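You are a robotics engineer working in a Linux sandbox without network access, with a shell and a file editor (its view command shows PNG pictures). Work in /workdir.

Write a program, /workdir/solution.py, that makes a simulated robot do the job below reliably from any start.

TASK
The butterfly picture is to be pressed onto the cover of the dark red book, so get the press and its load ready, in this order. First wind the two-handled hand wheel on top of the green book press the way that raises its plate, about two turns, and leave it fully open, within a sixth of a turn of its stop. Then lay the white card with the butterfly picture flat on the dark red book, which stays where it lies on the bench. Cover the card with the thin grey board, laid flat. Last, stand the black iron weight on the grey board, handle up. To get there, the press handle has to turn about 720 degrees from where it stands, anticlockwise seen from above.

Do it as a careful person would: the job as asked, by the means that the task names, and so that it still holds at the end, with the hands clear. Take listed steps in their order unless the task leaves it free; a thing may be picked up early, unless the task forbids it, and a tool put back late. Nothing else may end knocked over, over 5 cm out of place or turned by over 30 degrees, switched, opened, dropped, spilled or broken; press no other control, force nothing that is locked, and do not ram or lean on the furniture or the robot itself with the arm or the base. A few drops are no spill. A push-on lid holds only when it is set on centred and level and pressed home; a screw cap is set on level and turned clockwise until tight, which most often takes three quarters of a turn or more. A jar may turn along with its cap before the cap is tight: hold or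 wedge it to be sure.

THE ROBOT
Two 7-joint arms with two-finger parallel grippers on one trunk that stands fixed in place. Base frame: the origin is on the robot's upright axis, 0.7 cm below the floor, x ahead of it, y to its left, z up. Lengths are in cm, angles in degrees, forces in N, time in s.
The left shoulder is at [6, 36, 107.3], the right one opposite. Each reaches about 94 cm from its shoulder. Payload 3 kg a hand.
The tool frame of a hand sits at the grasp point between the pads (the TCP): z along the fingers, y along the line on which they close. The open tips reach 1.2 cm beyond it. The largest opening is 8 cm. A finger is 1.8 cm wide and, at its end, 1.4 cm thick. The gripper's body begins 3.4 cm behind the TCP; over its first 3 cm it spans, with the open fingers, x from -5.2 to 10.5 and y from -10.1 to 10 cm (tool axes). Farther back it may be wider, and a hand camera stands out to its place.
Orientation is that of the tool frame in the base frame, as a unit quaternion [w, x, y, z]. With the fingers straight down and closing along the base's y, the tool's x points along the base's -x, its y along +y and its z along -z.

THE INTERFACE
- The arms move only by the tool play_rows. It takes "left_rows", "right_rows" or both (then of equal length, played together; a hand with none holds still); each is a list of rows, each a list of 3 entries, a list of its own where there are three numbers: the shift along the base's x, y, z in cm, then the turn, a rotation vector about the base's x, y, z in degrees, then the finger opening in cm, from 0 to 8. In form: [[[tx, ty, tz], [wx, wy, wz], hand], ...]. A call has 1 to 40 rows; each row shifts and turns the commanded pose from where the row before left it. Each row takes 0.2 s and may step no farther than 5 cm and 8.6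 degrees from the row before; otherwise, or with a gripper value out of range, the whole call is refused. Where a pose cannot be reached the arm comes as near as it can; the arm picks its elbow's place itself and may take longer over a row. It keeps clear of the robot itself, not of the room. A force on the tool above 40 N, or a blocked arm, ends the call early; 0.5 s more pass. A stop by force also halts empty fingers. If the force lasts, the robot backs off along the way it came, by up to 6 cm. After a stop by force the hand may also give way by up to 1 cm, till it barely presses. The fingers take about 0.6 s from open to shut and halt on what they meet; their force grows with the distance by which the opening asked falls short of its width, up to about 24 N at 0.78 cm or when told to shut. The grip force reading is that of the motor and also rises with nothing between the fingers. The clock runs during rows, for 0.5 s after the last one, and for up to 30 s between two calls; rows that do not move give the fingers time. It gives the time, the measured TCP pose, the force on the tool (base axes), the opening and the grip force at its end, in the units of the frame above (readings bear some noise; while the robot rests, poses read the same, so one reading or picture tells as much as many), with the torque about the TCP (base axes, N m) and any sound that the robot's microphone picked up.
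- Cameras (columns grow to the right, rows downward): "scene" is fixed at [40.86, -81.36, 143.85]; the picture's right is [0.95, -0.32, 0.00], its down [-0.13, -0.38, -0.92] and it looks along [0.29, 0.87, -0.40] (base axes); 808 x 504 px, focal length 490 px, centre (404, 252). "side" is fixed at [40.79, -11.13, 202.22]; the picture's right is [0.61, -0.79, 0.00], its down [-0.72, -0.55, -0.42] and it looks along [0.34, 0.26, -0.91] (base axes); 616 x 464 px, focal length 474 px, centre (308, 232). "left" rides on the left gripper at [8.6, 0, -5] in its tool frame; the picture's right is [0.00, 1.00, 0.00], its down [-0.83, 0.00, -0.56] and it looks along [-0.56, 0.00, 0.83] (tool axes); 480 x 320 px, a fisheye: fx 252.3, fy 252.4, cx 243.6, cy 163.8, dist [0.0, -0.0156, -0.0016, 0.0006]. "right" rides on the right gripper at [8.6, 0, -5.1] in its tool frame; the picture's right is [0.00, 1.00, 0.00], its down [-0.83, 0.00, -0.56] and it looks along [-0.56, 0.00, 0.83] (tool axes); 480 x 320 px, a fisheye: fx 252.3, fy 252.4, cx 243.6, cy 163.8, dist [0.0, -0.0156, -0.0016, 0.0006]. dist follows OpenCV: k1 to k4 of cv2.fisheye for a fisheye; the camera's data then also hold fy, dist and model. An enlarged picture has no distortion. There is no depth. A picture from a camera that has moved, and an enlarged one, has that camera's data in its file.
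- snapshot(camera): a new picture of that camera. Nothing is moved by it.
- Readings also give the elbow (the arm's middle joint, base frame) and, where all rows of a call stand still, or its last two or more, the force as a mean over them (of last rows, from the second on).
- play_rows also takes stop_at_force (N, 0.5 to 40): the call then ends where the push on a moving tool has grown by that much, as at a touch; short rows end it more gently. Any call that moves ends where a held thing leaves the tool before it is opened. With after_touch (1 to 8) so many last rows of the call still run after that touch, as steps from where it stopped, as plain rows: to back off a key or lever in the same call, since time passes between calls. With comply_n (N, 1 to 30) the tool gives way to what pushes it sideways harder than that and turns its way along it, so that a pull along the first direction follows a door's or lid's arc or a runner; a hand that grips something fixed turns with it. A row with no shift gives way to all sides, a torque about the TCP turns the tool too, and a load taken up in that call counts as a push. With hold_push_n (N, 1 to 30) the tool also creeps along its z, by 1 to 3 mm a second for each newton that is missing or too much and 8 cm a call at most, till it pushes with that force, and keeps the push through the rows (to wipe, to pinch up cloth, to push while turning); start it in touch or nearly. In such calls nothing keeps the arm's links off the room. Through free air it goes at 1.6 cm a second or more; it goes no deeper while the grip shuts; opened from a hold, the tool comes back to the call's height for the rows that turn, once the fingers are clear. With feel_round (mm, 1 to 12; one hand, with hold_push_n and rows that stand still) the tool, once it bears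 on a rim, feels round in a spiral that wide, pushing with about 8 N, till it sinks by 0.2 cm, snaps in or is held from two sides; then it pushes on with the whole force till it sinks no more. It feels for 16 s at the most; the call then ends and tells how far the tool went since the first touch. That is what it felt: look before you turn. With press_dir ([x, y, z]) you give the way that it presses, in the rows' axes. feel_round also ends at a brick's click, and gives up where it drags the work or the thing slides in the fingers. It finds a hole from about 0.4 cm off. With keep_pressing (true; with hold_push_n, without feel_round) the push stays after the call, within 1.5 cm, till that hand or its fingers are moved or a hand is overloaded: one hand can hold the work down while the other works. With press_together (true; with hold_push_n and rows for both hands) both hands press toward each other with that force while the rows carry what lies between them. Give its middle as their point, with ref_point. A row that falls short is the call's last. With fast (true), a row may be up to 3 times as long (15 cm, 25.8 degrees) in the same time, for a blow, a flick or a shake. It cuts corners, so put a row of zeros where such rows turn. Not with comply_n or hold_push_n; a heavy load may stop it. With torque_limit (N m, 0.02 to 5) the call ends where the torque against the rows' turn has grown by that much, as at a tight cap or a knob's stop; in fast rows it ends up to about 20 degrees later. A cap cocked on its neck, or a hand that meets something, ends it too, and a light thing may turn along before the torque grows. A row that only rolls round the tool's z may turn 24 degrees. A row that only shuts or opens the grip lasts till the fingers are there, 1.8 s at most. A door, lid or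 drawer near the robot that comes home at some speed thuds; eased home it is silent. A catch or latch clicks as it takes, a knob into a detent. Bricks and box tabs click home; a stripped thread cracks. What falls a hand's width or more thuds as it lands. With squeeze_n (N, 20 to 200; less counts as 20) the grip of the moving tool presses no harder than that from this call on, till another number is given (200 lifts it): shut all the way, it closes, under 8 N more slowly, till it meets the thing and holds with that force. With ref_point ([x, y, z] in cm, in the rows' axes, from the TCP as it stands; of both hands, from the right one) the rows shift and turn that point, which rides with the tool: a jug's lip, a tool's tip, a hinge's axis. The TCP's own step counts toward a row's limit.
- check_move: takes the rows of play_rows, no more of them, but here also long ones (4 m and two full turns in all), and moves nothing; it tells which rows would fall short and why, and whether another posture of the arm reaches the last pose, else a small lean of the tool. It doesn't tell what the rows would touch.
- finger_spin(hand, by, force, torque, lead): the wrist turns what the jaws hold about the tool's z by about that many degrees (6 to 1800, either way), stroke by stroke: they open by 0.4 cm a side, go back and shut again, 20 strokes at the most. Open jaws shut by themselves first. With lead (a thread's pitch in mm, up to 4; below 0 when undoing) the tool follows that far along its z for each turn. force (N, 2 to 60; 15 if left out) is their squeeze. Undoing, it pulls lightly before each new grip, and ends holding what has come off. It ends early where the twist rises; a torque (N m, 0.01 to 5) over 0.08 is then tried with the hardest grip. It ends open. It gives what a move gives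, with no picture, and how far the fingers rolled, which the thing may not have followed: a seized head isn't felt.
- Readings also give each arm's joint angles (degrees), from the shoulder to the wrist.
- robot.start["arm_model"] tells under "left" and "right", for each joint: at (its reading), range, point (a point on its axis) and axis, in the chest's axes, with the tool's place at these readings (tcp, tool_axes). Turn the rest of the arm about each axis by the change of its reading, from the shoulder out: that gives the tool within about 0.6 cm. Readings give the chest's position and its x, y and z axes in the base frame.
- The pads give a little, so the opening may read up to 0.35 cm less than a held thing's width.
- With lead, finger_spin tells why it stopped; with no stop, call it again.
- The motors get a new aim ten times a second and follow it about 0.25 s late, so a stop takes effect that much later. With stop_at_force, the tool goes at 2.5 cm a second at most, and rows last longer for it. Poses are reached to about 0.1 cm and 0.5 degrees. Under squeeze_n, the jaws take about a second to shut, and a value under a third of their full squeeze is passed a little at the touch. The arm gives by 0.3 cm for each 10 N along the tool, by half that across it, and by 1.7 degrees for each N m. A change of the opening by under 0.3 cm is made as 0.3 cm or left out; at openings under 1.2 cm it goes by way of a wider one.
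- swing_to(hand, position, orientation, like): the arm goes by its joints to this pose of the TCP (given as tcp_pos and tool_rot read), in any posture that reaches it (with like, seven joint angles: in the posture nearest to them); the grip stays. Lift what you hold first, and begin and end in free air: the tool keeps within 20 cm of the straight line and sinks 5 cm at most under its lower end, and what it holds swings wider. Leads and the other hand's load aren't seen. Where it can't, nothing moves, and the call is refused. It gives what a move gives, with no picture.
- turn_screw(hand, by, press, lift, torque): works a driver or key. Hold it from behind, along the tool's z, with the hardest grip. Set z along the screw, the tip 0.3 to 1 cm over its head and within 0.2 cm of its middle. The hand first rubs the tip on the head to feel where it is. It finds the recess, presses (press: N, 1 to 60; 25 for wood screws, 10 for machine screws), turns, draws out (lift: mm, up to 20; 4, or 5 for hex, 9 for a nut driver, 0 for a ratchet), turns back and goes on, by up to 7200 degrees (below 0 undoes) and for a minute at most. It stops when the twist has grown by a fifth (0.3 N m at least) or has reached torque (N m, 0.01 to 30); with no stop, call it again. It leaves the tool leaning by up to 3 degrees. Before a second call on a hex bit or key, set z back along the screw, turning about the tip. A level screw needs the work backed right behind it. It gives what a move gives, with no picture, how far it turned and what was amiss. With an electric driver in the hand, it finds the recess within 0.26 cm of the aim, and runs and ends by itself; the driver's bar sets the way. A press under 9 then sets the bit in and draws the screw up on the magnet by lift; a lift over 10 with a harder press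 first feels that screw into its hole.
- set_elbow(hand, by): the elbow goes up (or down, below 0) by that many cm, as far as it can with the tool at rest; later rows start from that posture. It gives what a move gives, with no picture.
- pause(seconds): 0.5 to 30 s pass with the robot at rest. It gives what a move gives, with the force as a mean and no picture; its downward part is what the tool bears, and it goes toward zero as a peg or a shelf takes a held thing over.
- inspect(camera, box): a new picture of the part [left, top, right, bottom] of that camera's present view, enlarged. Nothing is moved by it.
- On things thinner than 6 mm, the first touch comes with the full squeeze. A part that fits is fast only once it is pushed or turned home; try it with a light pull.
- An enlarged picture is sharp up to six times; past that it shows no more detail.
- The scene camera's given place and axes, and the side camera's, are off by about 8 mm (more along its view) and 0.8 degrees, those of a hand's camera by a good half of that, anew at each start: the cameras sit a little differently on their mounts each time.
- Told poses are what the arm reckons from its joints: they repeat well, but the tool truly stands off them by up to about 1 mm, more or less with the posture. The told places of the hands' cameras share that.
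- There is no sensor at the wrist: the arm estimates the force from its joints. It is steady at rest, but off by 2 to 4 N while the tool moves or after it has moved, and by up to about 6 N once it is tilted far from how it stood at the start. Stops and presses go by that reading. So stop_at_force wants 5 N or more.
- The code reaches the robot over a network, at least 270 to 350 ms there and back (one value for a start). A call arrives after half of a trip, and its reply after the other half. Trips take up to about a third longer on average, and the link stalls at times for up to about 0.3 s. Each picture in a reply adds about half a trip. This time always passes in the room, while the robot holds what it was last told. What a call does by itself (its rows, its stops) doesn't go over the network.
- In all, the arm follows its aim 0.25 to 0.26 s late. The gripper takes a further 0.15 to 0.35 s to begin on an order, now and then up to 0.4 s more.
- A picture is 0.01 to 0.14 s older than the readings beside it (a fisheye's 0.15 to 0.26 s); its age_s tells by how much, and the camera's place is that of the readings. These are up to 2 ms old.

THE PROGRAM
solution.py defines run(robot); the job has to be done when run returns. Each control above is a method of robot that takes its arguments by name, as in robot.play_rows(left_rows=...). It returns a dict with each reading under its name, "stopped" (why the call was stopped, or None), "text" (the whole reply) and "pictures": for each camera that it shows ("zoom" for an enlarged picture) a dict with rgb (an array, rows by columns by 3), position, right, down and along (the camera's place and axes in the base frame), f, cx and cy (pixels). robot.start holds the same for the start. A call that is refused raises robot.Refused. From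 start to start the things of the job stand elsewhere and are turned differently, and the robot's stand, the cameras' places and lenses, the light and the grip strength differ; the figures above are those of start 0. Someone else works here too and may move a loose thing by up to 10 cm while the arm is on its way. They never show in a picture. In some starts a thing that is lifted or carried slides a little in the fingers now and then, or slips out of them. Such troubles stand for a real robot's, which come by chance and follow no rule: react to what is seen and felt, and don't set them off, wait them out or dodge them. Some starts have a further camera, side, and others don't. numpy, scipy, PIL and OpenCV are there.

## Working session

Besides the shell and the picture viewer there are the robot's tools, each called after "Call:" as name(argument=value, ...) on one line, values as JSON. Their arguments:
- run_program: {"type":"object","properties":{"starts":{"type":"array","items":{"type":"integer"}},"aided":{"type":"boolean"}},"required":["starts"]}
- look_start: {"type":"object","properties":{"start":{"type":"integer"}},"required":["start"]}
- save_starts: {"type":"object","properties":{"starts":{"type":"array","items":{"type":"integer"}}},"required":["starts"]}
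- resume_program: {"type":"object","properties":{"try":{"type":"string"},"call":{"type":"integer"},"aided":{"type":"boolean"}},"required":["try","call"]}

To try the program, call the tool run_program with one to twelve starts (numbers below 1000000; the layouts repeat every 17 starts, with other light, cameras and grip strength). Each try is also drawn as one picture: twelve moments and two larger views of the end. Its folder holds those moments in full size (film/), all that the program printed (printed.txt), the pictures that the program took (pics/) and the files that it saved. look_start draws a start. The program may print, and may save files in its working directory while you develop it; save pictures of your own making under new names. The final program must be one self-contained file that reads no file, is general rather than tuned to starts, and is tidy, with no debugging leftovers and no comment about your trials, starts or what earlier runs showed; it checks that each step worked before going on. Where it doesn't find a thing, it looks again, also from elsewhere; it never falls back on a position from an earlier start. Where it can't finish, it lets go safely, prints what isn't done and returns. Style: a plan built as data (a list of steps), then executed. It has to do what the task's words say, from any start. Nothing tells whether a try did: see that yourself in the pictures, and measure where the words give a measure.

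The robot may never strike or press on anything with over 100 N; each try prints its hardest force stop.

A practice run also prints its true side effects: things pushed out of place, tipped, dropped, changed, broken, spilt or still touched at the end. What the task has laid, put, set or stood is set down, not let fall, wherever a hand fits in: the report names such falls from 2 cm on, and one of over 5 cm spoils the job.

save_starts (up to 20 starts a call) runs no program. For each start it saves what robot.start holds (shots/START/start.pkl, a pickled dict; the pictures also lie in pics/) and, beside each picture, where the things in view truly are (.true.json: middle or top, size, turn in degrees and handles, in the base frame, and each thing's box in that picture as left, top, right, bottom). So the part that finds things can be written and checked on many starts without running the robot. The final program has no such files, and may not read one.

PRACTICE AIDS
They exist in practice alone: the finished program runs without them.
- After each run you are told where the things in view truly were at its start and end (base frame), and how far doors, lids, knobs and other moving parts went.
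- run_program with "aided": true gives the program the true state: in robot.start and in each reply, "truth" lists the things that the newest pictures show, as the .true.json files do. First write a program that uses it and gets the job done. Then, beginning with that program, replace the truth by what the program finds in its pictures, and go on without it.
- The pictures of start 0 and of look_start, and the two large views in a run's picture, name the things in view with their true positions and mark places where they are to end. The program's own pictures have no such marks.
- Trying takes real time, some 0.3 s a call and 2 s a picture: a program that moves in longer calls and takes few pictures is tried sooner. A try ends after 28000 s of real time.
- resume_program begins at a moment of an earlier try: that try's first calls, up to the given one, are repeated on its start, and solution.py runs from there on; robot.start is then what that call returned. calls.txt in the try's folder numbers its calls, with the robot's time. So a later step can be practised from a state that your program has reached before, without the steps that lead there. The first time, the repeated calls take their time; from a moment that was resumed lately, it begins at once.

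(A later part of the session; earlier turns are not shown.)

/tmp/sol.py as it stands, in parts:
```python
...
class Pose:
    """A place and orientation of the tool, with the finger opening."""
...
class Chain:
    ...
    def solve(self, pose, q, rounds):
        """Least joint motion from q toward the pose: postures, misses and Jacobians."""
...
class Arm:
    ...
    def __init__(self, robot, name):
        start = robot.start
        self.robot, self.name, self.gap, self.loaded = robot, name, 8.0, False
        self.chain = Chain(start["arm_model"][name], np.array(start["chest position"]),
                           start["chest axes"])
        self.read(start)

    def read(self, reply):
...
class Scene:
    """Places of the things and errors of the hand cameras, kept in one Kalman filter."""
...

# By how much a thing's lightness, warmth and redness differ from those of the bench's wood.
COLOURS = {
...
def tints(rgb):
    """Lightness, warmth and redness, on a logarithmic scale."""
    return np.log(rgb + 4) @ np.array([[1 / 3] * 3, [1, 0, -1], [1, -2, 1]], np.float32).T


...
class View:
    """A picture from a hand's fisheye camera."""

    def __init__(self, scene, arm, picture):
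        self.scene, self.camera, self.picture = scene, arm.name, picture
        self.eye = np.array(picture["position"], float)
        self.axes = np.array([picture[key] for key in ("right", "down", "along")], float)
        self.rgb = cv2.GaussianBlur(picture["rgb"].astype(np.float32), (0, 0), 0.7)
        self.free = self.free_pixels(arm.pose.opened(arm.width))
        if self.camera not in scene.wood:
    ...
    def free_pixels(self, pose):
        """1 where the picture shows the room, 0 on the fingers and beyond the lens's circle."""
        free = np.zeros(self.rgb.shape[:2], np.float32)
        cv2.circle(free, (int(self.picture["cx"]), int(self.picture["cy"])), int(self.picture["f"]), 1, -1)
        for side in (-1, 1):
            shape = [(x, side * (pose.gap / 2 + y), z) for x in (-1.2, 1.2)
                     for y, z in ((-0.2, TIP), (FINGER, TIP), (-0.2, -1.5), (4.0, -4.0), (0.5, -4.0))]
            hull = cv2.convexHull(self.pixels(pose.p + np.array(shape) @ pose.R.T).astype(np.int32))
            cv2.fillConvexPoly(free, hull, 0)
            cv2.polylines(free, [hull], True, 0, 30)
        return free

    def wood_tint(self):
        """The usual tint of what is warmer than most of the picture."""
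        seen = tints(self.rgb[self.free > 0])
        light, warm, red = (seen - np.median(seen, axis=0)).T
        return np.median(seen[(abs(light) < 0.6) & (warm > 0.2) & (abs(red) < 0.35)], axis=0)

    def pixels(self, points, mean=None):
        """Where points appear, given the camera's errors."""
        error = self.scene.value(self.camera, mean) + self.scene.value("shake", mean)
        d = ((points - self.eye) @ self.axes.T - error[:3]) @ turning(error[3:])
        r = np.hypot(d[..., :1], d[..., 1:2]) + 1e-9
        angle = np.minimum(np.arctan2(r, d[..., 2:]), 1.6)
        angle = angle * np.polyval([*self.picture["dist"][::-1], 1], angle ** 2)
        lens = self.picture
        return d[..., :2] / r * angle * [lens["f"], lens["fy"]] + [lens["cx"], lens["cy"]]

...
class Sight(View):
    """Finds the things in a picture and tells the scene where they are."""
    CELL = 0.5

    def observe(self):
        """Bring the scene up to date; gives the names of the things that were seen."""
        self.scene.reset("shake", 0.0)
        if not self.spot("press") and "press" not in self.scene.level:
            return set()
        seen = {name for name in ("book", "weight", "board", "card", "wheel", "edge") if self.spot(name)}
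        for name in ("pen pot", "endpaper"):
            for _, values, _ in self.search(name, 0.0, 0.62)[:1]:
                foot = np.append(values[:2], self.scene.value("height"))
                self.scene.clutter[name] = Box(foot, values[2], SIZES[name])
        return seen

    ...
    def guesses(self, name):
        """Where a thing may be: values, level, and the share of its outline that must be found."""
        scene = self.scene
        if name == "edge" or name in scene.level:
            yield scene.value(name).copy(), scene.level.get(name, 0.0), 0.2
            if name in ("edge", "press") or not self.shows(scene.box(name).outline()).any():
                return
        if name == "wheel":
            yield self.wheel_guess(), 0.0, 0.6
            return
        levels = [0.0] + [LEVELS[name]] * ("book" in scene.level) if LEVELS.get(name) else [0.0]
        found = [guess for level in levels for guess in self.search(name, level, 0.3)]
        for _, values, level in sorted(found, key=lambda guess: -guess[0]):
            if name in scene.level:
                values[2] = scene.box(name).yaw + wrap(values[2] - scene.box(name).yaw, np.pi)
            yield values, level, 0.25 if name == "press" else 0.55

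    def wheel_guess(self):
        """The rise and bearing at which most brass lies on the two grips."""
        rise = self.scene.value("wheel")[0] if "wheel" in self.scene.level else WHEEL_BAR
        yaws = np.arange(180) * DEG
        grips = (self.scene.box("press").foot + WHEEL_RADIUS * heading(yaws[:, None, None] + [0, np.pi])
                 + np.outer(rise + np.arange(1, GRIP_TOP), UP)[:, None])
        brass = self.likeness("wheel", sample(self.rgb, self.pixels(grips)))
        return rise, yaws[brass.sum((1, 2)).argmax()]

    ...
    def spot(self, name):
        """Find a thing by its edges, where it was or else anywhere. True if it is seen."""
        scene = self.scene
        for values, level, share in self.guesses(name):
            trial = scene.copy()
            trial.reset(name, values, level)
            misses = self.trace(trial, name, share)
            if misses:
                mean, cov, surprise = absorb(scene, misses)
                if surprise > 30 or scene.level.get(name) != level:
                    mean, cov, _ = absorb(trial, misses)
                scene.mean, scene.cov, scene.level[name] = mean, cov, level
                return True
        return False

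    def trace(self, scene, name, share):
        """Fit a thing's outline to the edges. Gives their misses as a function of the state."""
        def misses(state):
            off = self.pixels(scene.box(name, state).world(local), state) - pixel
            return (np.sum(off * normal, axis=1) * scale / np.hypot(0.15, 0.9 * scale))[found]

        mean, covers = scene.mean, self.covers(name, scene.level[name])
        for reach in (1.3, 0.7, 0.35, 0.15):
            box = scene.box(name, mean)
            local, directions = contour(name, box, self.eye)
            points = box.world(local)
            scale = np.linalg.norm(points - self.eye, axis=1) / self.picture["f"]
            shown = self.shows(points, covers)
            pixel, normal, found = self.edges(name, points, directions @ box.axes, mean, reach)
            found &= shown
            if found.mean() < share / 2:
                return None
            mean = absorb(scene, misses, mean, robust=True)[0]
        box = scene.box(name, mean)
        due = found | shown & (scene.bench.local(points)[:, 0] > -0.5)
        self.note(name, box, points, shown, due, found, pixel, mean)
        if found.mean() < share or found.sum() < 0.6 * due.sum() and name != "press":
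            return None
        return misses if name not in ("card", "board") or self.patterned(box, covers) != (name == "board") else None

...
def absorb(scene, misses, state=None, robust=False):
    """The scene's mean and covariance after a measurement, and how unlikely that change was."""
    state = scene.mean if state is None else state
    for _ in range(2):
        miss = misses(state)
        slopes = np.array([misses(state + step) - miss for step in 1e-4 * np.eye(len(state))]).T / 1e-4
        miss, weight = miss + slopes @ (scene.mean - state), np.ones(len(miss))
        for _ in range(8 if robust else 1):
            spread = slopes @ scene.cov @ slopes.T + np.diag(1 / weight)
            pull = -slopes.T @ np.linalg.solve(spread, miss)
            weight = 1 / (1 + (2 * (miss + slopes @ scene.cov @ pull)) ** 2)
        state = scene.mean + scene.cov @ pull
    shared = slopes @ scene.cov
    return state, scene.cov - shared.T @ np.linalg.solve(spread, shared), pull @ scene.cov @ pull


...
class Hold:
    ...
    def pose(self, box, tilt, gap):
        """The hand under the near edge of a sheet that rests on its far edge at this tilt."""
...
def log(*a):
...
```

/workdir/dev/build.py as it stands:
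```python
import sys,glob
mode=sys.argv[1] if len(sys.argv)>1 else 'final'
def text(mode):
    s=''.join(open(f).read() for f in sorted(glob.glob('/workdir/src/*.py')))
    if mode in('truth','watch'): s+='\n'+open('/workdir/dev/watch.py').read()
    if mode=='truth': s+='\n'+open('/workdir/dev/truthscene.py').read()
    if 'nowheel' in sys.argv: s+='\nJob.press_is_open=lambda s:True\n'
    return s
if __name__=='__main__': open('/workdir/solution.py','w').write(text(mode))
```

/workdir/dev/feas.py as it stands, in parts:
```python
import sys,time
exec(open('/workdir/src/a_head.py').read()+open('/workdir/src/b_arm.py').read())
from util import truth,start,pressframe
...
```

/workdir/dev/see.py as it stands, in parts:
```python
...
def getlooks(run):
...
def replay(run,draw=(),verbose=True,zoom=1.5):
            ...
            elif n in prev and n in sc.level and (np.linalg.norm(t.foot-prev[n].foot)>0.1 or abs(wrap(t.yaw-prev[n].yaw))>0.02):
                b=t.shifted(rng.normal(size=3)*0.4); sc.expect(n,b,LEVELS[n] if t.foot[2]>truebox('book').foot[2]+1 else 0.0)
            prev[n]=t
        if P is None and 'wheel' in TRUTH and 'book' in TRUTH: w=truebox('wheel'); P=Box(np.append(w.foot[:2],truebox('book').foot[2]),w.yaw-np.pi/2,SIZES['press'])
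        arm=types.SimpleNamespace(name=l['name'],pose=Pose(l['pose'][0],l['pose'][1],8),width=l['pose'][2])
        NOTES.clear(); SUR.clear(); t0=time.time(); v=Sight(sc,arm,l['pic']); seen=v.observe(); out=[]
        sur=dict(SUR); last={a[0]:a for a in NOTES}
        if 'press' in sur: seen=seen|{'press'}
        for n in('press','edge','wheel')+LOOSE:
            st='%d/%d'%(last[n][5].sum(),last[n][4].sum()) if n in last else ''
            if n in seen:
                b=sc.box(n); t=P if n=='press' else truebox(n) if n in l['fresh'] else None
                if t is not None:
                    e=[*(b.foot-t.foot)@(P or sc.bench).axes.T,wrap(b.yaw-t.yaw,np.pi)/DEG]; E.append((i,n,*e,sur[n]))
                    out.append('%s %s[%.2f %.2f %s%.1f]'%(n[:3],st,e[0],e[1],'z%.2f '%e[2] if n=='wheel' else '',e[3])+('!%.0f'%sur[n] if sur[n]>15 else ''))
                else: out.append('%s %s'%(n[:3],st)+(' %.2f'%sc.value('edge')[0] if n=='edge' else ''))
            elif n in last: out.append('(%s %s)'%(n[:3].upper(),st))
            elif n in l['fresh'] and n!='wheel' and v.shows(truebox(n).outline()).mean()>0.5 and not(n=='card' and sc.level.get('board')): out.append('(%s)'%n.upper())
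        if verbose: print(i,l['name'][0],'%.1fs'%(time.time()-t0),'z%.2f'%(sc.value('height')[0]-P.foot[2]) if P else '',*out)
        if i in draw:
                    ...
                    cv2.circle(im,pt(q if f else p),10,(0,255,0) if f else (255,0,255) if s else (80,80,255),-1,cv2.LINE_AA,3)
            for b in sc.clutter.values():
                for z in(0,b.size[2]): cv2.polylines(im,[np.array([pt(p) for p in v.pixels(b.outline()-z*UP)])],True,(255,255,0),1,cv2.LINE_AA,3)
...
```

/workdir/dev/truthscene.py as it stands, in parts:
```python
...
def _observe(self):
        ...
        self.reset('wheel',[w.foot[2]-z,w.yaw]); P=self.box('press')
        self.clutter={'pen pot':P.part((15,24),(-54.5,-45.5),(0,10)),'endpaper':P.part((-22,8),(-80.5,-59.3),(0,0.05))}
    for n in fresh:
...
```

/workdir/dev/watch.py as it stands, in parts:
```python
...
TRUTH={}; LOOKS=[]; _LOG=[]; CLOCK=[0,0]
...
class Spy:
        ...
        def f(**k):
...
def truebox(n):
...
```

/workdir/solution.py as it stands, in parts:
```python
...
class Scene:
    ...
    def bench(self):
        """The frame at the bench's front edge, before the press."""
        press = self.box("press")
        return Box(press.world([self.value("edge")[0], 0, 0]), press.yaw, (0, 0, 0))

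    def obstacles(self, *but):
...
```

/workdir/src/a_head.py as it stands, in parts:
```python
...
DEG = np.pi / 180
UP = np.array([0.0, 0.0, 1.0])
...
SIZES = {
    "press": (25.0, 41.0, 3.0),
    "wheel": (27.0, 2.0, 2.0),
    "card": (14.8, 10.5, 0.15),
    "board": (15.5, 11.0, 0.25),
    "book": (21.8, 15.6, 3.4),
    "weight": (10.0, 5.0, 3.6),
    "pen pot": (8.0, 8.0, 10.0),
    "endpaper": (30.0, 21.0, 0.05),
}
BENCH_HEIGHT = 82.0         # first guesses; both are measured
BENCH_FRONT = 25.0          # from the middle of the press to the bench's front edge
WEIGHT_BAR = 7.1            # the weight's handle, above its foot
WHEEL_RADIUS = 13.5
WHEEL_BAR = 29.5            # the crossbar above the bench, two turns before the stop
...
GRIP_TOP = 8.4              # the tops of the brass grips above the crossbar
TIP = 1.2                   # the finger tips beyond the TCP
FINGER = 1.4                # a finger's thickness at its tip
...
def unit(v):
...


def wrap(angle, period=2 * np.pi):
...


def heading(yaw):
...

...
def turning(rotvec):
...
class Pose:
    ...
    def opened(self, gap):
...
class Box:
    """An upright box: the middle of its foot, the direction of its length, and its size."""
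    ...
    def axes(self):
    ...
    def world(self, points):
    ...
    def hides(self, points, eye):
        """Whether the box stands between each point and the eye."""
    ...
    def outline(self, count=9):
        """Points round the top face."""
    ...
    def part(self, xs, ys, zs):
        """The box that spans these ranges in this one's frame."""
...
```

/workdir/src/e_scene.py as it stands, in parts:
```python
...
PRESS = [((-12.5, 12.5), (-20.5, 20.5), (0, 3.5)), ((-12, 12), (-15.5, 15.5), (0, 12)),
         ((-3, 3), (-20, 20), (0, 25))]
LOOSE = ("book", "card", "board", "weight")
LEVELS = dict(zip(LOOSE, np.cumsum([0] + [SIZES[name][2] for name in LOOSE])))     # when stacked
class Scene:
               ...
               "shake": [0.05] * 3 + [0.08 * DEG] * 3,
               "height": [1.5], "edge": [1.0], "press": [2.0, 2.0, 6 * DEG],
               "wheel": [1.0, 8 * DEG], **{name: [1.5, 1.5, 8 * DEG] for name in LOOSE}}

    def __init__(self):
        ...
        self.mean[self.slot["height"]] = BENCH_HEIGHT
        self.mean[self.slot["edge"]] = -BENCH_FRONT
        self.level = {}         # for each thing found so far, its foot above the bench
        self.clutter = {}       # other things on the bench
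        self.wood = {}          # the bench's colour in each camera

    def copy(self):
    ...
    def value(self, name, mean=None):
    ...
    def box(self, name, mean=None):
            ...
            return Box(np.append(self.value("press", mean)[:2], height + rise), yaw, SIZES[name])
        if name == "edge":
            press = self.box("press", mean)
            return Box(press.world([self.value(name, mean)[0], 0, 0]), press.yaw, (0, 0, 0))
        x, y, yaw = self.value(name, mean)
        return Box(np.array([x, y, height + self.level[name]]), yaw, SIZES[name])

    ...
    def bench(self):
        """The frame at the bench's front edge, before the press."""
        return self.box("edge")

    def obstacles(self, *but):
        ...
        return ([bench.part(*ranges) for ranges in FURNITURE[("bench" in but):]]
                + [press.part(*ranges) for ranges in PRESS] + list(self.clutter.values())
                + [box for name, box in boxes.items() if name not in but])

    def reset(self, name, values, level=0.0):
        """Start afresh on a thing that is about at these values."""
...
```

View /workdir/pics/m.png

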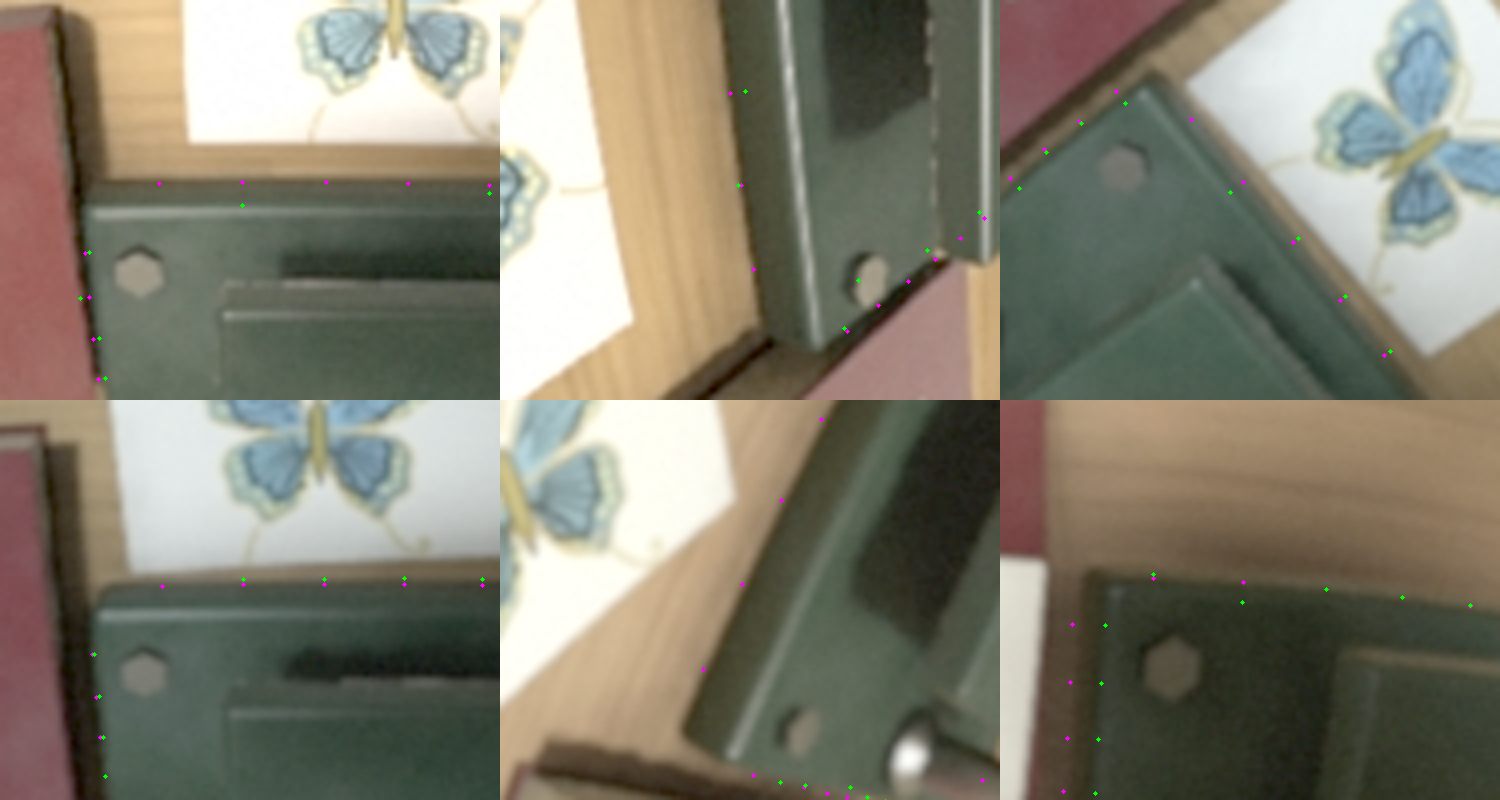

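```bash
cd /workdir && python - <<'E'
s=open('src/e_scene.py').read()
s=s.replace('''"height": [1.5], "edge": [1.0], "press"''','''"height": [1.5], "press"''')
s=s.replace('''        self.mean[self.slot["edge"]] = -BENCH_FRONT
''','')
s=s.replace('''        if name == "edge":
            press = self.box("press", mean)
            return Box(press.world([self.value(name, mean)[0], 0, 0]), press.yaw, (0, 0, 0))
''','')
s=s.replace('''        return self.box("edge")
''','''        press = self.box("press")
        return Box(press.world([-BENCH_FRONT, 0, 0]), press.yaw, (0, 0, 0))
''')
s=s.replace("self.clutter = {}       # other things on the bench","self.clutter = {}       # other things on the bench: how well each was seen, and its box")
s=s.replace("+ list(self.clutter.values())\n","\n                + [box for _, box in self.clutter.values()]\n").replace("PRESS] \n","PRESS]\n")
open('src/e_scene.py','w').write(s)
s=open('src/a_head.py').read()
s=s.replace('"press": (25.0, 41.0, 3.0)','"press": (24.0, 40.0, 2.6)').replace('"weight": (10.0, 5.0, 3.6)','"weight": (10.0, 5.0, 3.4)')
s=s.replace('''BENCH_HEIGHT = 82.0         # first guesses; both are measured
BENCH_FRONT = 25.0          # from the middle of the press to the bench's front edge''','''BENCH_HEIGHT = 82.0         # a first guess; it is measured by sight and touch
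BENCH_FRONT = 25.0          # the press is bolted down this far behind the bench's front edge''')
open('src/a_head.py','w').write(s)
s=open('dev/truthscene.py').read()
s=s.replace("{'pen pot':P.part((15,24),(-54.5,-45.5),(0,10)),'endpaper':P.part((-22,8),(-80.5,-59.3),(0,0.05))}","{'pen pot':(1,P.part((15,24),(-54.5,-45.5),(0,10))),'endpaper':(1,P.part((-22,8),(-80.5,-59.3),(0,0.05)))}")
open('dev/truthscene.py','w').write(s)
s=open('dev/see.py').read()
s=s.replace("('press','edge','wheel')","('press','wheel')").replace("for b in sc.clutter.values()","for _,b in sc.clutter.values()")
open('dev/see.py','w').write(s)
E
cat > src/e_sight.py <<'E'


# ---------------------------------------------------------------- sight

# By how much a thing's lightness, warmth and redness differ from those of the bench's wood.
COLOURS = {
    "press": ((-9, -0.45), (-9, -0.22), (-9, -0.06)),
    "wheel": ((-2.0, 0.7), (0.28, 9), (-9, -0.12)),
    "book": ((-9, 0.5), (-0.6, 9), (0.33, 9)),
    "card": ((-0.3, 9), (-9, -0.3), (-0.25, 0.4)),
    "board": ((-1.8, 0.75), (-0.8, -0.22), (-0.08, 0.4)),
    "weight": ((-9, -0.15), (-0.85, -0.1), (-0.08, 0.42)),
    "pen pot": ((-9, -0.5), (-0.85, -0.1), (-0.08, 0.42)),
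    "endpaper": ((0.45, 9), (-0.7, -0.1), (-0.25, 0.2)),
}
# What sets a solid thing off most from its surroundings.
MARKS = {"press": (-1, 0, 0), "weight": (-1, 0, 0), "wheel": (0, 1, 0), "book": (0, 0, 1)}
LABEL = ((-6.8, 6.8), (-5.4, 5.4))      # where the book's pale label may be
PROFILE = np.arange(-48.0, 49.0)        # pixels across an edge, from the inside out


def tints(rgb):
    """Lightness, warmth and redness, on a logarithmic scale."""
    return np.log(rgb + 4) @ np.array([[1 / 3] * 3, [1, 0, -1], [1, -2, 1]], np.float32).T


def likeness(name, tint):
    """From 0 to 1, how well tints suit a thing."""
    low, high = np.array(COLOURS[name], np.float32).T
    return np.clip(0.5 + np.minimum(tint - low, high - tint).min(-1) / 0.1, 0, 1)


def sample(image, pixels):
    flat = pixels.reshape(len(pixels), -1, 2).astype(np.float32)
    values = cv2.remap(image, flat, None, cv2.INTER_LINEAR)
    return values.reshape(pixels.shape[:-1] + image.shape[2:])


def lattice(xs, ys, z=0.0):
    return np.stack(np.broadcast_arrays(np.asarray(xs)[:, None], ys, z), -1)


def contour(name, box, eye):
    """Points on a thing's outline as the eye sees it, and the outline's anticlockwise direction.

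    Both are in the thing's frame.
    """
    eye, rows = box.local(eye), []
    if name == "wheel":
        for grip in np.outer([-1, 1], [WHEEL_RADIUS, 0, 0]):
            away = unit((grip - eye) * [1, 1, 0])
            left = np.cross(UP, away)
            rows += [(grip + UP * height + side * 1.2 * left, -side * UP)
                     for side in (-1, 1) for height in np.linspace(4.5, 7.0, 5)]
            rows += [(grip + UP * GRIP_TOP + 0.5 * away + x * left, left) for x in (-0.1, 0, 0.1)]
        return np.array(rows).transpose(1, 0, 2)
    for quarter in range(4):
        out, along = heading(np.array([quarter, quarter + 1]) * np.pi / 2)
        depth, length = box.size[quarter % 2] / 2, box.size[1 - quarter % 2] / 2
        facing = eye @ out > depth
        if not (name == "book" and eye @ out > depth + 0.05 * eye[2]):      # spine or pages
            rows += [(out * depth + along * length * t + UP * box.size[2] * (not facing), along)
                     for t in np.linspace(-0.87, 0.87, 12)]
    return np.array(rows).transpose(1, 0, 2)


class View:
    """A picture from a hand's fisheye camera."""

    def __init__(self, scene, arm, picture):
        self.scene, self.camera, self.lens = scene, arm.name, picture
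        self.eye = np.array(picture["position"], float)
        self.axes = np.array([picture[key] for key in ("right", "down", "along")], float)
        self.rgb = cv2.GaussianBlur(picture["rgb"].astype(np.float32), (0, 0), 0.7)
        self.free = self.free_pixels(arm.pose.opened(arm.width))
        self.wood = scene.wood.setdefault(self.camera, self.wood_tint())

    def free_pixels(self, pose):
        """1 where the picture shows the room, 0 on the fingers and beyond the lens's circle."""
        free, lens = np.zeros(self.rgb.shape[:2], np.float32), self.lens
        cv2.circle(free, (int(lens["cx"]), int(lens["cy"])), int(lens["f"]), 1, -1)
        for side in (-1, 1):
            shape = [(x, side * (pose.gap / 2 + y), z) for x in (-1.1, 1.1)
                     for y, z in ((0, TIP), (FINGER, TIP), (0, -1.5), (4.0, -4.0), (0.5, -4.0))]
            hull = cv2.convexHull(self.pixels(pose.p + np.array(shape) @ pose.R.T).astype(np.int32))
            cv2.fillConvexPoly(free, hull, 0)
            cv2.polylines(free, [hull], True, 0, 30)
        return free

    def wood_tint(self):
        """The usual tint of what is warmer than most of the picture."""
        seen = tints(self.rgb[self.free > 0])
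        light, warm, red = (seen - np.median(seen, axis=0)).T
        plain = (abs(light) < 0.6) & (abs(red) < 0.35)
        return np.median(seen[plain & (warm >= min(0.2, warm[plain].max()))], axis=0)

    def pixels(self, points, mean=None):
        """Where points appear, given the camera's errors."""
        lens, error = self.lens, self.scene.value(self.camera, mean) + self.scene.value("shake", mean)
        d = ((points - self.eye) @ self.axes.T - error[:3]) @ turning(error[3:])
        r = np.hypot(d[..., :1], d[..., 1:2]) + 1e-9
        angle = np.minimum(np.arctan2(r, d[..., 2:]), 1.6)
        angle = angle * np.polyval([*lens["dist"][::-1], 1], angle ** 2)
        return d[..., :2] / r * angle * [lens["f"], lens["fy"]] + [lens["cx"], lens["cy"]]

    def tint(self, points):
        return tints(sample(self.rgb, self.pixels(points))) - self.wood

    def shows(self, points, covers=()):
        shown = sample(self.free, self.pixels(points)) > 0.99
        for box in covers:
            shown[shown] = ~box.hides(points[shown], self.eye)
        return shown

    def edges(self, name, points, directions, mean, reach):
        """Where the thing ends near each point: the pixel, the edge's normal, whether found."""
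        def ahead(values, by):
            return np.roll(values, -by, axis=1)

        at = self.pixels(points, mean)
        along = self.pixels(points + 0.3 * directions, mean) - at
        normal = unit(along @ [[0, 1], [-1, 0]])
        strip = (at[:, None, None] + PROFILE[:, None, None] * normal[:, None, None]
                 + np.linspace(-1, 1, 5)[:, None] * along[:, None, None])
        rgb, free = sample(self.rgb, strip).mean(2), sample(self.free, strip).min(2) > 0.99
        tint, rise = tints(rgb) - self.wood, np.linalg.norm(ahead(rgb, 1) - ahead(rgb, -1), axis=2)
        limit = reach * self.lens["f"] / np.linalg.norm(points - self.eye, axis=1, keepdims=True)
        good = ((rise >= ahead(rise, -1)) & (rise > ahead(rise, 1)) & ahead(free, -3)
                & ahead(free, 3) & (np.abs(PROFILE) < np.minimum(limit + 1.2, 44)))
        if name in MARKS:       # the strongest step down in its mark
            inner, outer = (ahead(tint @ MARKS[name], by) for by in (-3, 3))
            good &= (inner > 0.25) & (inner - outer > 0.25)
            best = (rise * (inner - outer) * good).argmax(1)
        else:                   # the first step out of a sheet's colour
            good &= ahead(likeness(name, tint), -3) > 0.5
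            good &= np.linalg.norm(ahead(tint, 2) - ahead(tint, -2), axis=2) > 0.14
            best = good.argmax(1)
        a, b, c = (rise[np.arange(len(at)), best + k] for k in (-1, 0, 1))
        offset = PROFILE[best] + np.clip((c - a) / (4 * b - 2 * a - 2 * c + 1e-3), -0.5, 0.5)
        return at + offset[:, None] * normal, normal, good.any(1)


class Sight(View):
    """Finds the things in a picture and tells the scene where they are."""
    CELL = 0.5

    def observe(self):
        """Bring the scene up to date; gives the names of the things that were seen."""
        scene = self.scene
        scene.reset("shake", 0.0)
        if not self.spot("press") and "press" not in scene.level:
            return set()
        seen = {name for name in ("book", "weight", "board", "card", "wheel") if self.spot(name)}
        for name in ("pen pot", "endpaper"):
            for score, box in self.search(name, 0.0, scene.clutter.get(name, [0.4])[0])[:1]:
                scene.clutter[name] = score, box
        return seen

    def covers(self, name, level):
        """What may hide a thing at this level, or be mistaken for it."""
        scene, margin = self.scene, 0.3 if name in LOOSE else 3.0
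        if "press" not in scene.level:
            return []
        boxes = [scene.box("press").part(*ranges) for ranges in PRESS[(name == "press"):]]
        for other in set(LOOSE) & set(scene.level) - {name}:
            box = scene.box(other)
            if scene.level[other] > level or box.size[2] > level + 1:
                boxes.append(replace(box, size=np.add(box.size, [margin, margin, 0])))
        return boxes

    def guesses(self, name):
        """Where a thing may be: values, level, and the share of its outline that must be found."""
        scene, old = self.scene, None
        if name in scene.level:
            old = scene.box(name)
            yield scene.value(name).copy(), scene.level[name], 0.2
            if name == "press" or self.shows(old.outline(), self.covers(name, scene.level[name])).mean() < 0.6:
                return
        if name == "wheel":
            yield self.wheel_guess(), 0.0, 0.6
            return
        levels = {0.0, LEVELS.get(name, 0.0) * ("book" in scene.level)}
        found = [(score, box, level) for level in levels for score, box in self.search(name, level, 0.35)]
        for _, box, level in sorted(found, key=lambda guess: -guess[0]):
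            yaw = old.yaw + wrap(box.yaw - old.yaw, np.pi) if old else box.yaw
            yield [*box.foot[:2], yaw], level, 0.2 if name == "press" else 0.6

    def wheel_guess(self):
        """The rise and bearing at which most brass lies on the two grips."""
        rise = self.scene.value("wheel")[0] if "wheel" in self.scene.level else WHEEL_BAR
        yaws = np.arange(180) * DEG
        grips = (self.scene.box("press").foot + np.outer(rise + np.arange(1, GRIP_TOP), UP)[:, None]
                 + WHEEL_RADIUS * heading(yaws[:, None, None] + [0, np.pi]))
        return rise, yaws[likeness("wheel", self.tint(grips)).sum((1, 2)).argmax()]

    def search(self, name, level, least):
        """The best matches of a thing's shape in a view from above, each as score and box."""
        scene, size = self.scene, np.array(SIZES[name])
        if name == "press":
            frame, ranges = Box(UP * scene.value("height"), 0.0, size), ((20, 120), (-90, 110))
        else:
            frame, ranges = scene.bench, ((0, 55), (-95, 27))
        height = size[2] if name == "book" else min(size[2], 3.0) / 2
        points = frame.world(lattice(*(np.arange(*r, self.CELL) for r in ranges), level + height))
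        evidence = 2 * likeness(name, self.tint(points)) - 1
        evidence *= self.shows(points, self.covers(name, level))
        if np.sum(evidence > 0) * self.CELL ** 2 < 0.2 * size[0] * size[1]:
            return []
        count = int(np.hypot(*size[:2] / 2 + 2) / self.CELL)
        cells = lattice(*[np.arange(-count, count + 1) * self.CELL] * 2)
        yaws, scores = np.arange(-90, 90, 5) * DEG, []
        for yaw in yaws:
            local = Box(np.zeros(3), yaw, size).local(cells)
            outside = (np.abs(local) - size / 2)[..., :2].max(-1)
            rim = (outside > 0) & (outside < 2) & ((local[..., 0] < 0) | (name != "press"))
            kernel = 0.6 * (outside < 0) / np.sum(outside < 0) - 0.4 * rim / rim.sum()
            scores.append(cv2.filter2D(evidence, -1, kernel, borderType=cv2.BORDER_CONSTANT))
        best, turn = np.max(scores, axis=0), frame.yaw + yaws[np.argmax(scores, axis=0)]
        if level:
            book = scene.box("book")
            best *= np.all(np.abs(book.local(points)[..., :2]) < np.array(book.size[:2]) / 2, -1)
        found = []
        while best.max() > least and len(found) < 3:
            peak = np.unravel_index(best.argmax(), best.shape)
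            found.append((best[peak], Box(points[peak] - UP * height, turn[peak], SIZES[name])))
            best[np.linalg.norm(points - points[peak], axis=-1) < size[1] / 2] = 0
        return found

    def spot(self, name):
        """Find a thing by its edges, where it was or else anywhere. True if it is seen."""
        scene = self.scene
        for values, level, share in self.guesses(name):
            trial = scene.copy()
            trial.reset(name, values, level)
            misses = self.trace(trial, name, share)
            if misses:
                mean, cov, surprise = absorb(scene, misses)
                if surprise > 30 or scene.level.get(name) != level:
                    mean, cov, _ = absorb(trial, misses)
                scene.mean, scene.cov, scene.level[name] = mean, cov, level
                return True
        return False

    def trace(self, scene, name, share):
        """Fit a thing's outline to the edges. Gives their misses as a function of the state."""
        def misses(state):
            off = self.pixels(scene.box(name, state).world(local), state) - pixel
            return (np.sum(off * normal, axis=1) * scale / np.hypot(noise, 0.9 * scale))[found]

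        mean, covers = scene.mean, self.covers(name, scene.level[name])
        noise = 0.3 if name in MARKS else 0.12
        for reach in (1.3, 0.7, 0.35, 0.15):
            box = scene.box(name, mean)
            local, directions = contour(name, box, self.eye)
            points = box.world(local)
            scale = np.linalg.norm(points - self.eye, axis=1) / self.lens["f"]
            shown = self.shows(points, covers)
            pixel, normal, found = self.edges(name, points, directions @ box.axes, mean, reach)
            found &= shown
            if found.mean() < share / 2:
                return None
            mean = absorb(scene, misses, mean, robust=True)[0]
        due = found | shown & (scene.bench.local(points)[:, 0] > 0)
        lengthwise = np.abs(directions[:, 0]) > 0.5
        self.note(name, box, points, shown, due, found, pixel, mean)
        fits = found.mean() >= share and all(found[sides].sum() >= 0.6 * due[sides].sum() - 1
                                             for sides in (lengthwise, ~lengthwise))
        return misses if fits and self.has_face(name, scene.box(name, mean), covers) else None

    def note(self, *a):
        pass

    def has_face(self, name, box, covers):
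        """Whether the top of a box looks like the thing; of the sheets, the card has a picture."""
        face = box.world(lattice(*[np.linspace(-0.4, 0.4, 15)] * 2, 1.0) * box.size)
        tint = self.tint(face)[self.shows(face, covers)]
        if name == "wheel" or len(tint) < 50:
            return name in MARKS
        patterned = np.ptp(np.percentile(tint[:, 1], [10, 90])) > 0.28
        return likeness(name, tint).mean() > 0.4 and (name in MARKS or patterned == (name == "card"))


def absorb(scene, misses, state=None, robust=False):
    """The scene's mean and covariance after a measurement, and how unlikely that change was."""
    state = scene.mean if state is None else state
    for _ in range(2):
        miss = misses(state)
        slopes = np.array([misses(state + step) - miss for step in 1e-4 * np.eye(len(state))]).T / 1e-4
        miss, weight = miss + slopes @ (scene.mean - state), np.ones(len(miss))
        for _ in range(8 if robust else 1):
            spread = slopes @ scene.cov @ slopes.T + np.diag(1 / weight)
            pull = -slopes.T @ np.linalg.solve(spread, miss)
            weight = 1 / (1 + (2 * (miss + slopes @ scene.cov @ pull)) ** 2)
        state = scene.mean + scene.cov @ pull
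    shared = slopes @ scene.cov
    return state, scene.cov - shared.T @ np.linalg.solve(spread, shared), pull @ scene.cov @ pull
E
cd dev; export OMP_NUM_THREADS=1; python see.py 012_start0 0 23 30 8
```

```text
0 l 0.3s z-0.70 (PRE 8/33) (BOOK) (CARD) (BOARD) (WEIGHT)
1 r 1.4s z-0.62 pre 31/44[-2.07 0.20 -2.5]!2137 boo 23/24[-1.12 -0.95 0.1]!1902 car 37/37[-0.92 -1.14 0.4]!2212 boa 48/48[-0.34 -0.73 1.1]!3097 wei 37/48[-0.10 -0.55 -0.8]!2966
2 r 0.3s z-0.31 boo 34/34[-0.47 -0.38 0.6] boa 48/48[0.13 -0.36 1.1] wei 46/48[0.29 -0.14 -0.8]
3 r 0.4s z-0.31 boo 24/24[-0.37 0.07 0.6] car 20/21[-0.43 -0.14 0.8] boa 33/33[0.12 0.08 1.1] wei 45/48[0.29 0.24 -0.5]
4 r 0.4s z-0.38 boo 36/36[-0.28 0.12 0.7] car 35/35[-0.36 -0.04 0.6] boa 48/48[0.13 0.06 1.0] wei 47/48[0.30 0.17 -0.1]
5 l 0.3s z-0.11 boo 22/22[-0.17 0.09 0.3] car 26/27[-0.15 0.03 0.3] boa 23/27[0.07 0.03 0.7] wei 48/48[0.25 0.07 -0.3]
6 l 0.2s z-0.14 boo 31/32[-0.13 0.05 0.3] car 37/37[-0.07 0.01 0.2]
7 l 0.4s z-0.15 (PRE 10/18) boo 24/24[-0.11 0.05 0.2] car 39/39[-0.06 0.04 0.1] boa 46/48[0.07 -0.05 0.4] wei 39/48[1.03 0.87 1.3]!41
8 l 0.5s z-0.13 (WHE 17/26) (BOO 7/7) wei 47/48[22.19 -38.19 -45.0]!4280
9 l 0.3s z-0.30 whe 17/26[-1.11 1.33 z-1.28 2.8]!890 (BOO 7/7) wei 46/48[22.32 -38.33 -43.6]Traceback (most recent call last):
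  File "/workdir/dev/see.py", line 63, in <module>
    sc,P,E,ims=replay(A[0],list(map(int,A[1:])),not os.environ.get('Q'))
               ~~~~~~^^^^^^^^^^^^^^^^^^^^^^^^^^^^^^^^^^^^^^^^^^^^^^^^^^^
  File "/workdir/dev/see.py", line 32, in replay
    if n in prev and n in sc.level and abs(t.foot[2]-prev[n].foot[2])>0.05: sc.turn_wheel((t.foot[2]-prev[n].foot[2])*2*np.pi)
                                                                            ~~~~~~~~~~~~~^^^^^^^^^^^^^^^^^^^^^^^^^^^^^^^^^^^^^
  File "/tmp/sol.py", line 1482, in new
    if before: before(self,*a,**k)
               ~~~~~~^^^^^^^^^^^^^
  File "/tmp/sol.py", line 1524, in <lambda>
    _wrap(Scene,'turn_wheel',before=lambda s,g:_F.append('%.0f:%s%.1f'%(g/DEG,np.round(JOB[0].active.force@Box(0,bearing(JOB[0].active.pose.p-s.box('wheel').foot),0).axes.T).astype(int),JOB[0].active.width)))
                                                                                       ^^^^^^^^^^^^^
AttributeError: 'NoneType' object has no attribute 'active'
```

View /workdir/pics/m.png

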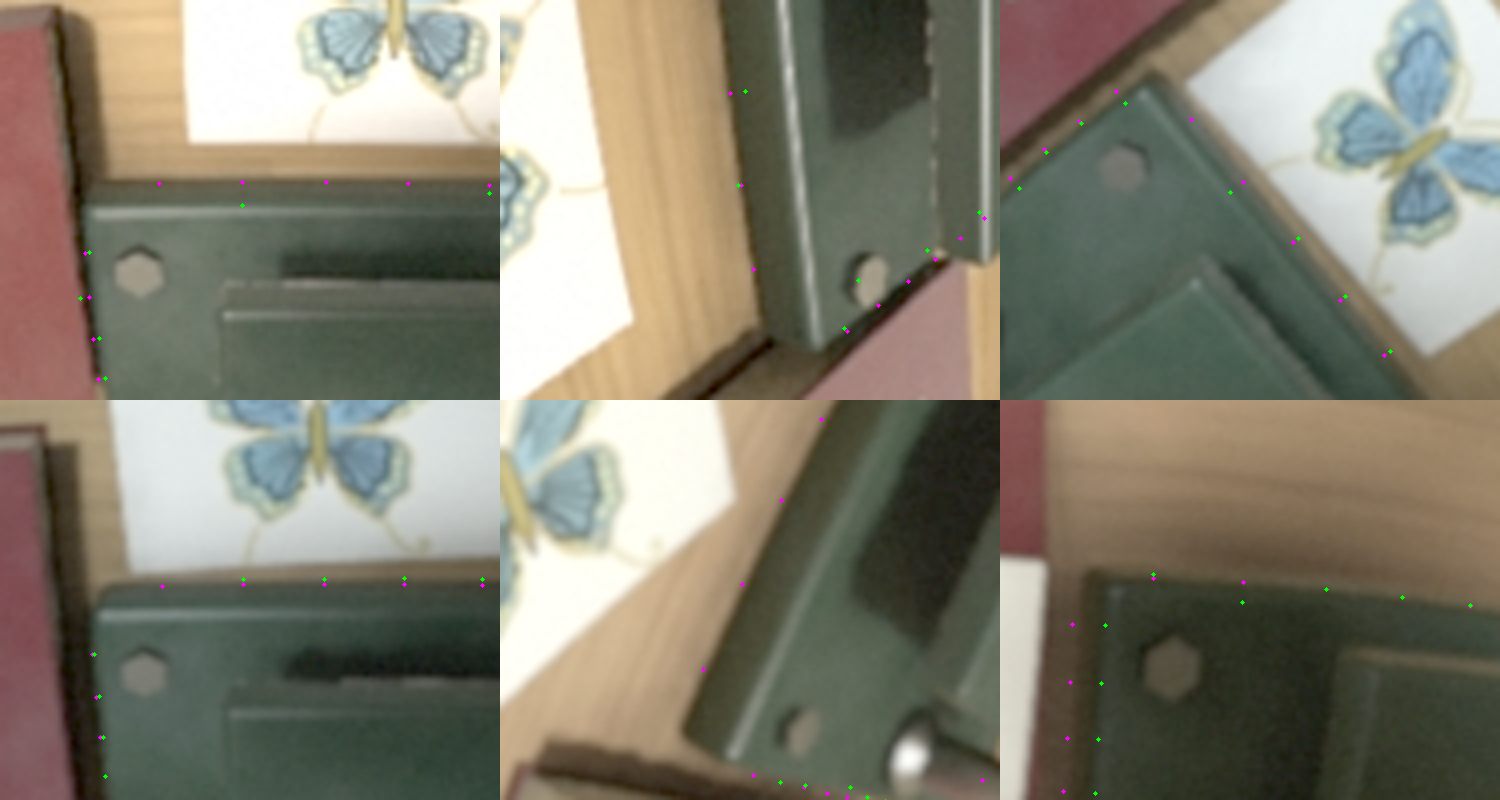

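```bash
cd /workdir/dev; export OMP_NUM_THREADS=1; sed -i "s/before=lambda s,g:_F.append/before=lambda s,g:JOB[0] and _F.append/" watch.py; cat > a.py <<'E'
from see import *
ids=sorted(os.listdir('../shots'),key=int)
for run in ids:
    o=[]
    for l in getlooks(run):
        TRUTH.update(l['truth']); w=truebox('wheel'); P=Box(np.append(w.foot[:2],truebox('book').foot[2]),w.yaw-np.pi/2,SIZES['press'])
        arm=types.SimpleNamespace(name=l['name'],pose=Pose(l['pose'][0],l['pose'][1],8),width=8)
        v=Sight(Scene(),arm,l['pic'])
        o.append(' '.join('%.2f(%.1f %.1f %.0f)'%(s,*P.local(b.foot)[:2],(b.yaw-P.yaw)/DEG) for s,b in v.search('press',0.,.3)[:2]))
    print(run,' | '.join(o))
E
python a.py
```

```text
0 0.89(0.0 0.0 0) 0.47(14.1 -14.4 85) | 0.80(-1.0 1.5 0) 0.48(10.9 19.5 -75)
1 0.84(-0.4 -0.2 1) 0.51(12.6 15.2 -84) | 0.77(-0.6 1.7 6) 0.57(5.4 21.0 -44)
2 0.85(-1.9 -0.6 1) 0.43(6.4 17.8 -79) | 0.79(-1.4 -0.0 1) 0.53(3.2 19.5 -34)
3 0.68(7.7 11.6 -79) 0.53(7.4 -8.5 76) | 0.64(0.8 0.8 1) 0.47(5.2 20.4 -39)
4 0.89(-2.2 -1.4 4) 0.50(7.4 16.4 -86) | 0.78(-1.8 0.2 4) 0.56(4.7 19.2 -46)
5 0.88(-0.6 -0.4 0) 0.44(7.8 18.0 -80) | 0.82(-1.6 -0.4 5) 0.57(4.8 18.7 -45)
6 0.86(-0.2 0.0 -0) 0.57(8.0 18.3 -70) | 0.82(0.3 0.5 -0) 0.57(6.6 19.5 -55)
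7 0.89(-1.3 0.1 -0) 0.41(7.5 18.1 -55) | 0.63(-0.6 0.1 -0) 0.31(-52.2 -128.8 -45)
8 0.73(0.2 -0.3 -2) 0.36(12.8 15.3 -137) | 0.63(-0.6 -1.6 3) 0.31(-61.0 -126.4 -52)
9 0.93(0.3 -0.4 -1) 0.53(8.5 18.0 -66) | 0.85(-0.2 0.6 -1) 0.59(4.5 20.1 -41)
10 0.83(-1.0 -0.8 4) 0.49(7.9 17.4 -81) | 0.82(-2.5 0.6 4) 0.57(7.3 18.3 -86)
11 0.75(-1.7 -1.4 -5) 0.47(13.8 -14.2 80) | 0.76(-1.2 -0.9 0) 0.51(5.4 18.1 -50)
12 0.89(-0.2 -0.3 1) 0.52(13.5 14.6 -84) | 0.79(0.2 0.7 1) 0.60(8.5 19.1 -84)
13 0.88(-1.0 -1.3 -0) 0.46(7.5 17.0 -85) | 0.78(-0.1 -0.2 -0) 0.56(4.8 19.3 -50)
14 0.83(-1.8 -0.9 -3) 0.46(6.3 17.5 -88) | 0.72(-1.5 -0.6 -3) 0.46(16.9 7.6 -118)
15 0.92(0.1 0.1 -1) 0.45(8.7 18.3 -66) | 0.79(-0.9 0.5 4) 0.51(4.1 20.0 -36)
16 0.94(-0.1 0.2 -0) 0.42(6.5 19.2 -55) | 0.85(-1.6 0.7 -0) 0.59(7.5 18.6 -90)
17 0.91(0.5 -1.0 0) 0.50(8.4 17.5 -70) | 0.86(0.5 1.5 0) 0.55(7.4 20.5 -50)
18 0.82(-0.9 -0.3 1) 0.44(7.3 18.2 -79) | 0.78(0.0 0.8 1) 0.55(2.5 20.7 -24)
19 0.86(-1.2 -0.6 1) 0.50(7.0 17.8 -84) | 0.87(-1.3 0.4 1) 0.55(8.1 21.4 -49)
20 0.85(-0.6 0.1 1) 0.50(8.4 18.2 -84) | 0.79(-2.2 1.0 6) 0.40(0.6 20.9 -39)
21 0.82(-1.8 0.2 -1) 0.44(5.8 18.8 -61) | 0.84(-0.8 -0.3 4) 0.52(11.0 22.2 -46)
22 0.89(-1.6 -0.5 0) 0.59(11.6 14.7 -85) | 0.80(-0.1 -0.4 0) 0.59(3.7 19.5 -45)
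24 0.86(-0.6 0.1 -0) 0.46(8.2 18.1 -60) | 
25 0.63(-1.2 -0.1 -2) | 
100 0.88(-1.3 -1.0 4) 0.51(7.3 17.2 -86) | 0.78(0.0 1.1 4) 0.59(5.0 20.6 -41)
777 0.87(-0.2 0.2 1) 0.48(16.9 -10.2 91) | 0.73(-1.7 0.0 6) 0.40(2.9 19.6 -39)
1001 0.83(-0.0 1.6 -1) 0.53(13.2 -13.4 89) | 0.79(0.6 0.1 -1) 0.63(10.2 18.0 -86)
4242 0.88(-0.2 -1.4 -1) 0.47(6.5 17.5 -66) | 0.82(-0.7 0.1 -1) 0.58(8.0 18.5 -71)
20002 0.88(-2.0 0.2 4) 0.48(5.8 18.7 -56) | 0.77(-1.9 -0.8 4) 0.48(4.8 18.2 -46)
54321 0.83(0.3 0.5 -1) 0.57(8.6 -17.9 79) | 0.78(0.8 0.4 -1) 0.57(9.6 18.7 -81)
300003 0.88(0.3 -0.8 -1) 0.47(9.4 17.4 -86) | 0.83(-1.8 0.1 4) 0.58(4.8 19.1 -46)
999999 0.71(-0.5 -0.2 -2) 0.30(-19.9 -104.4 -42) | 0.64(-1.2 -0.8 -2) 0.30(19.7 -62.5 -57)
```

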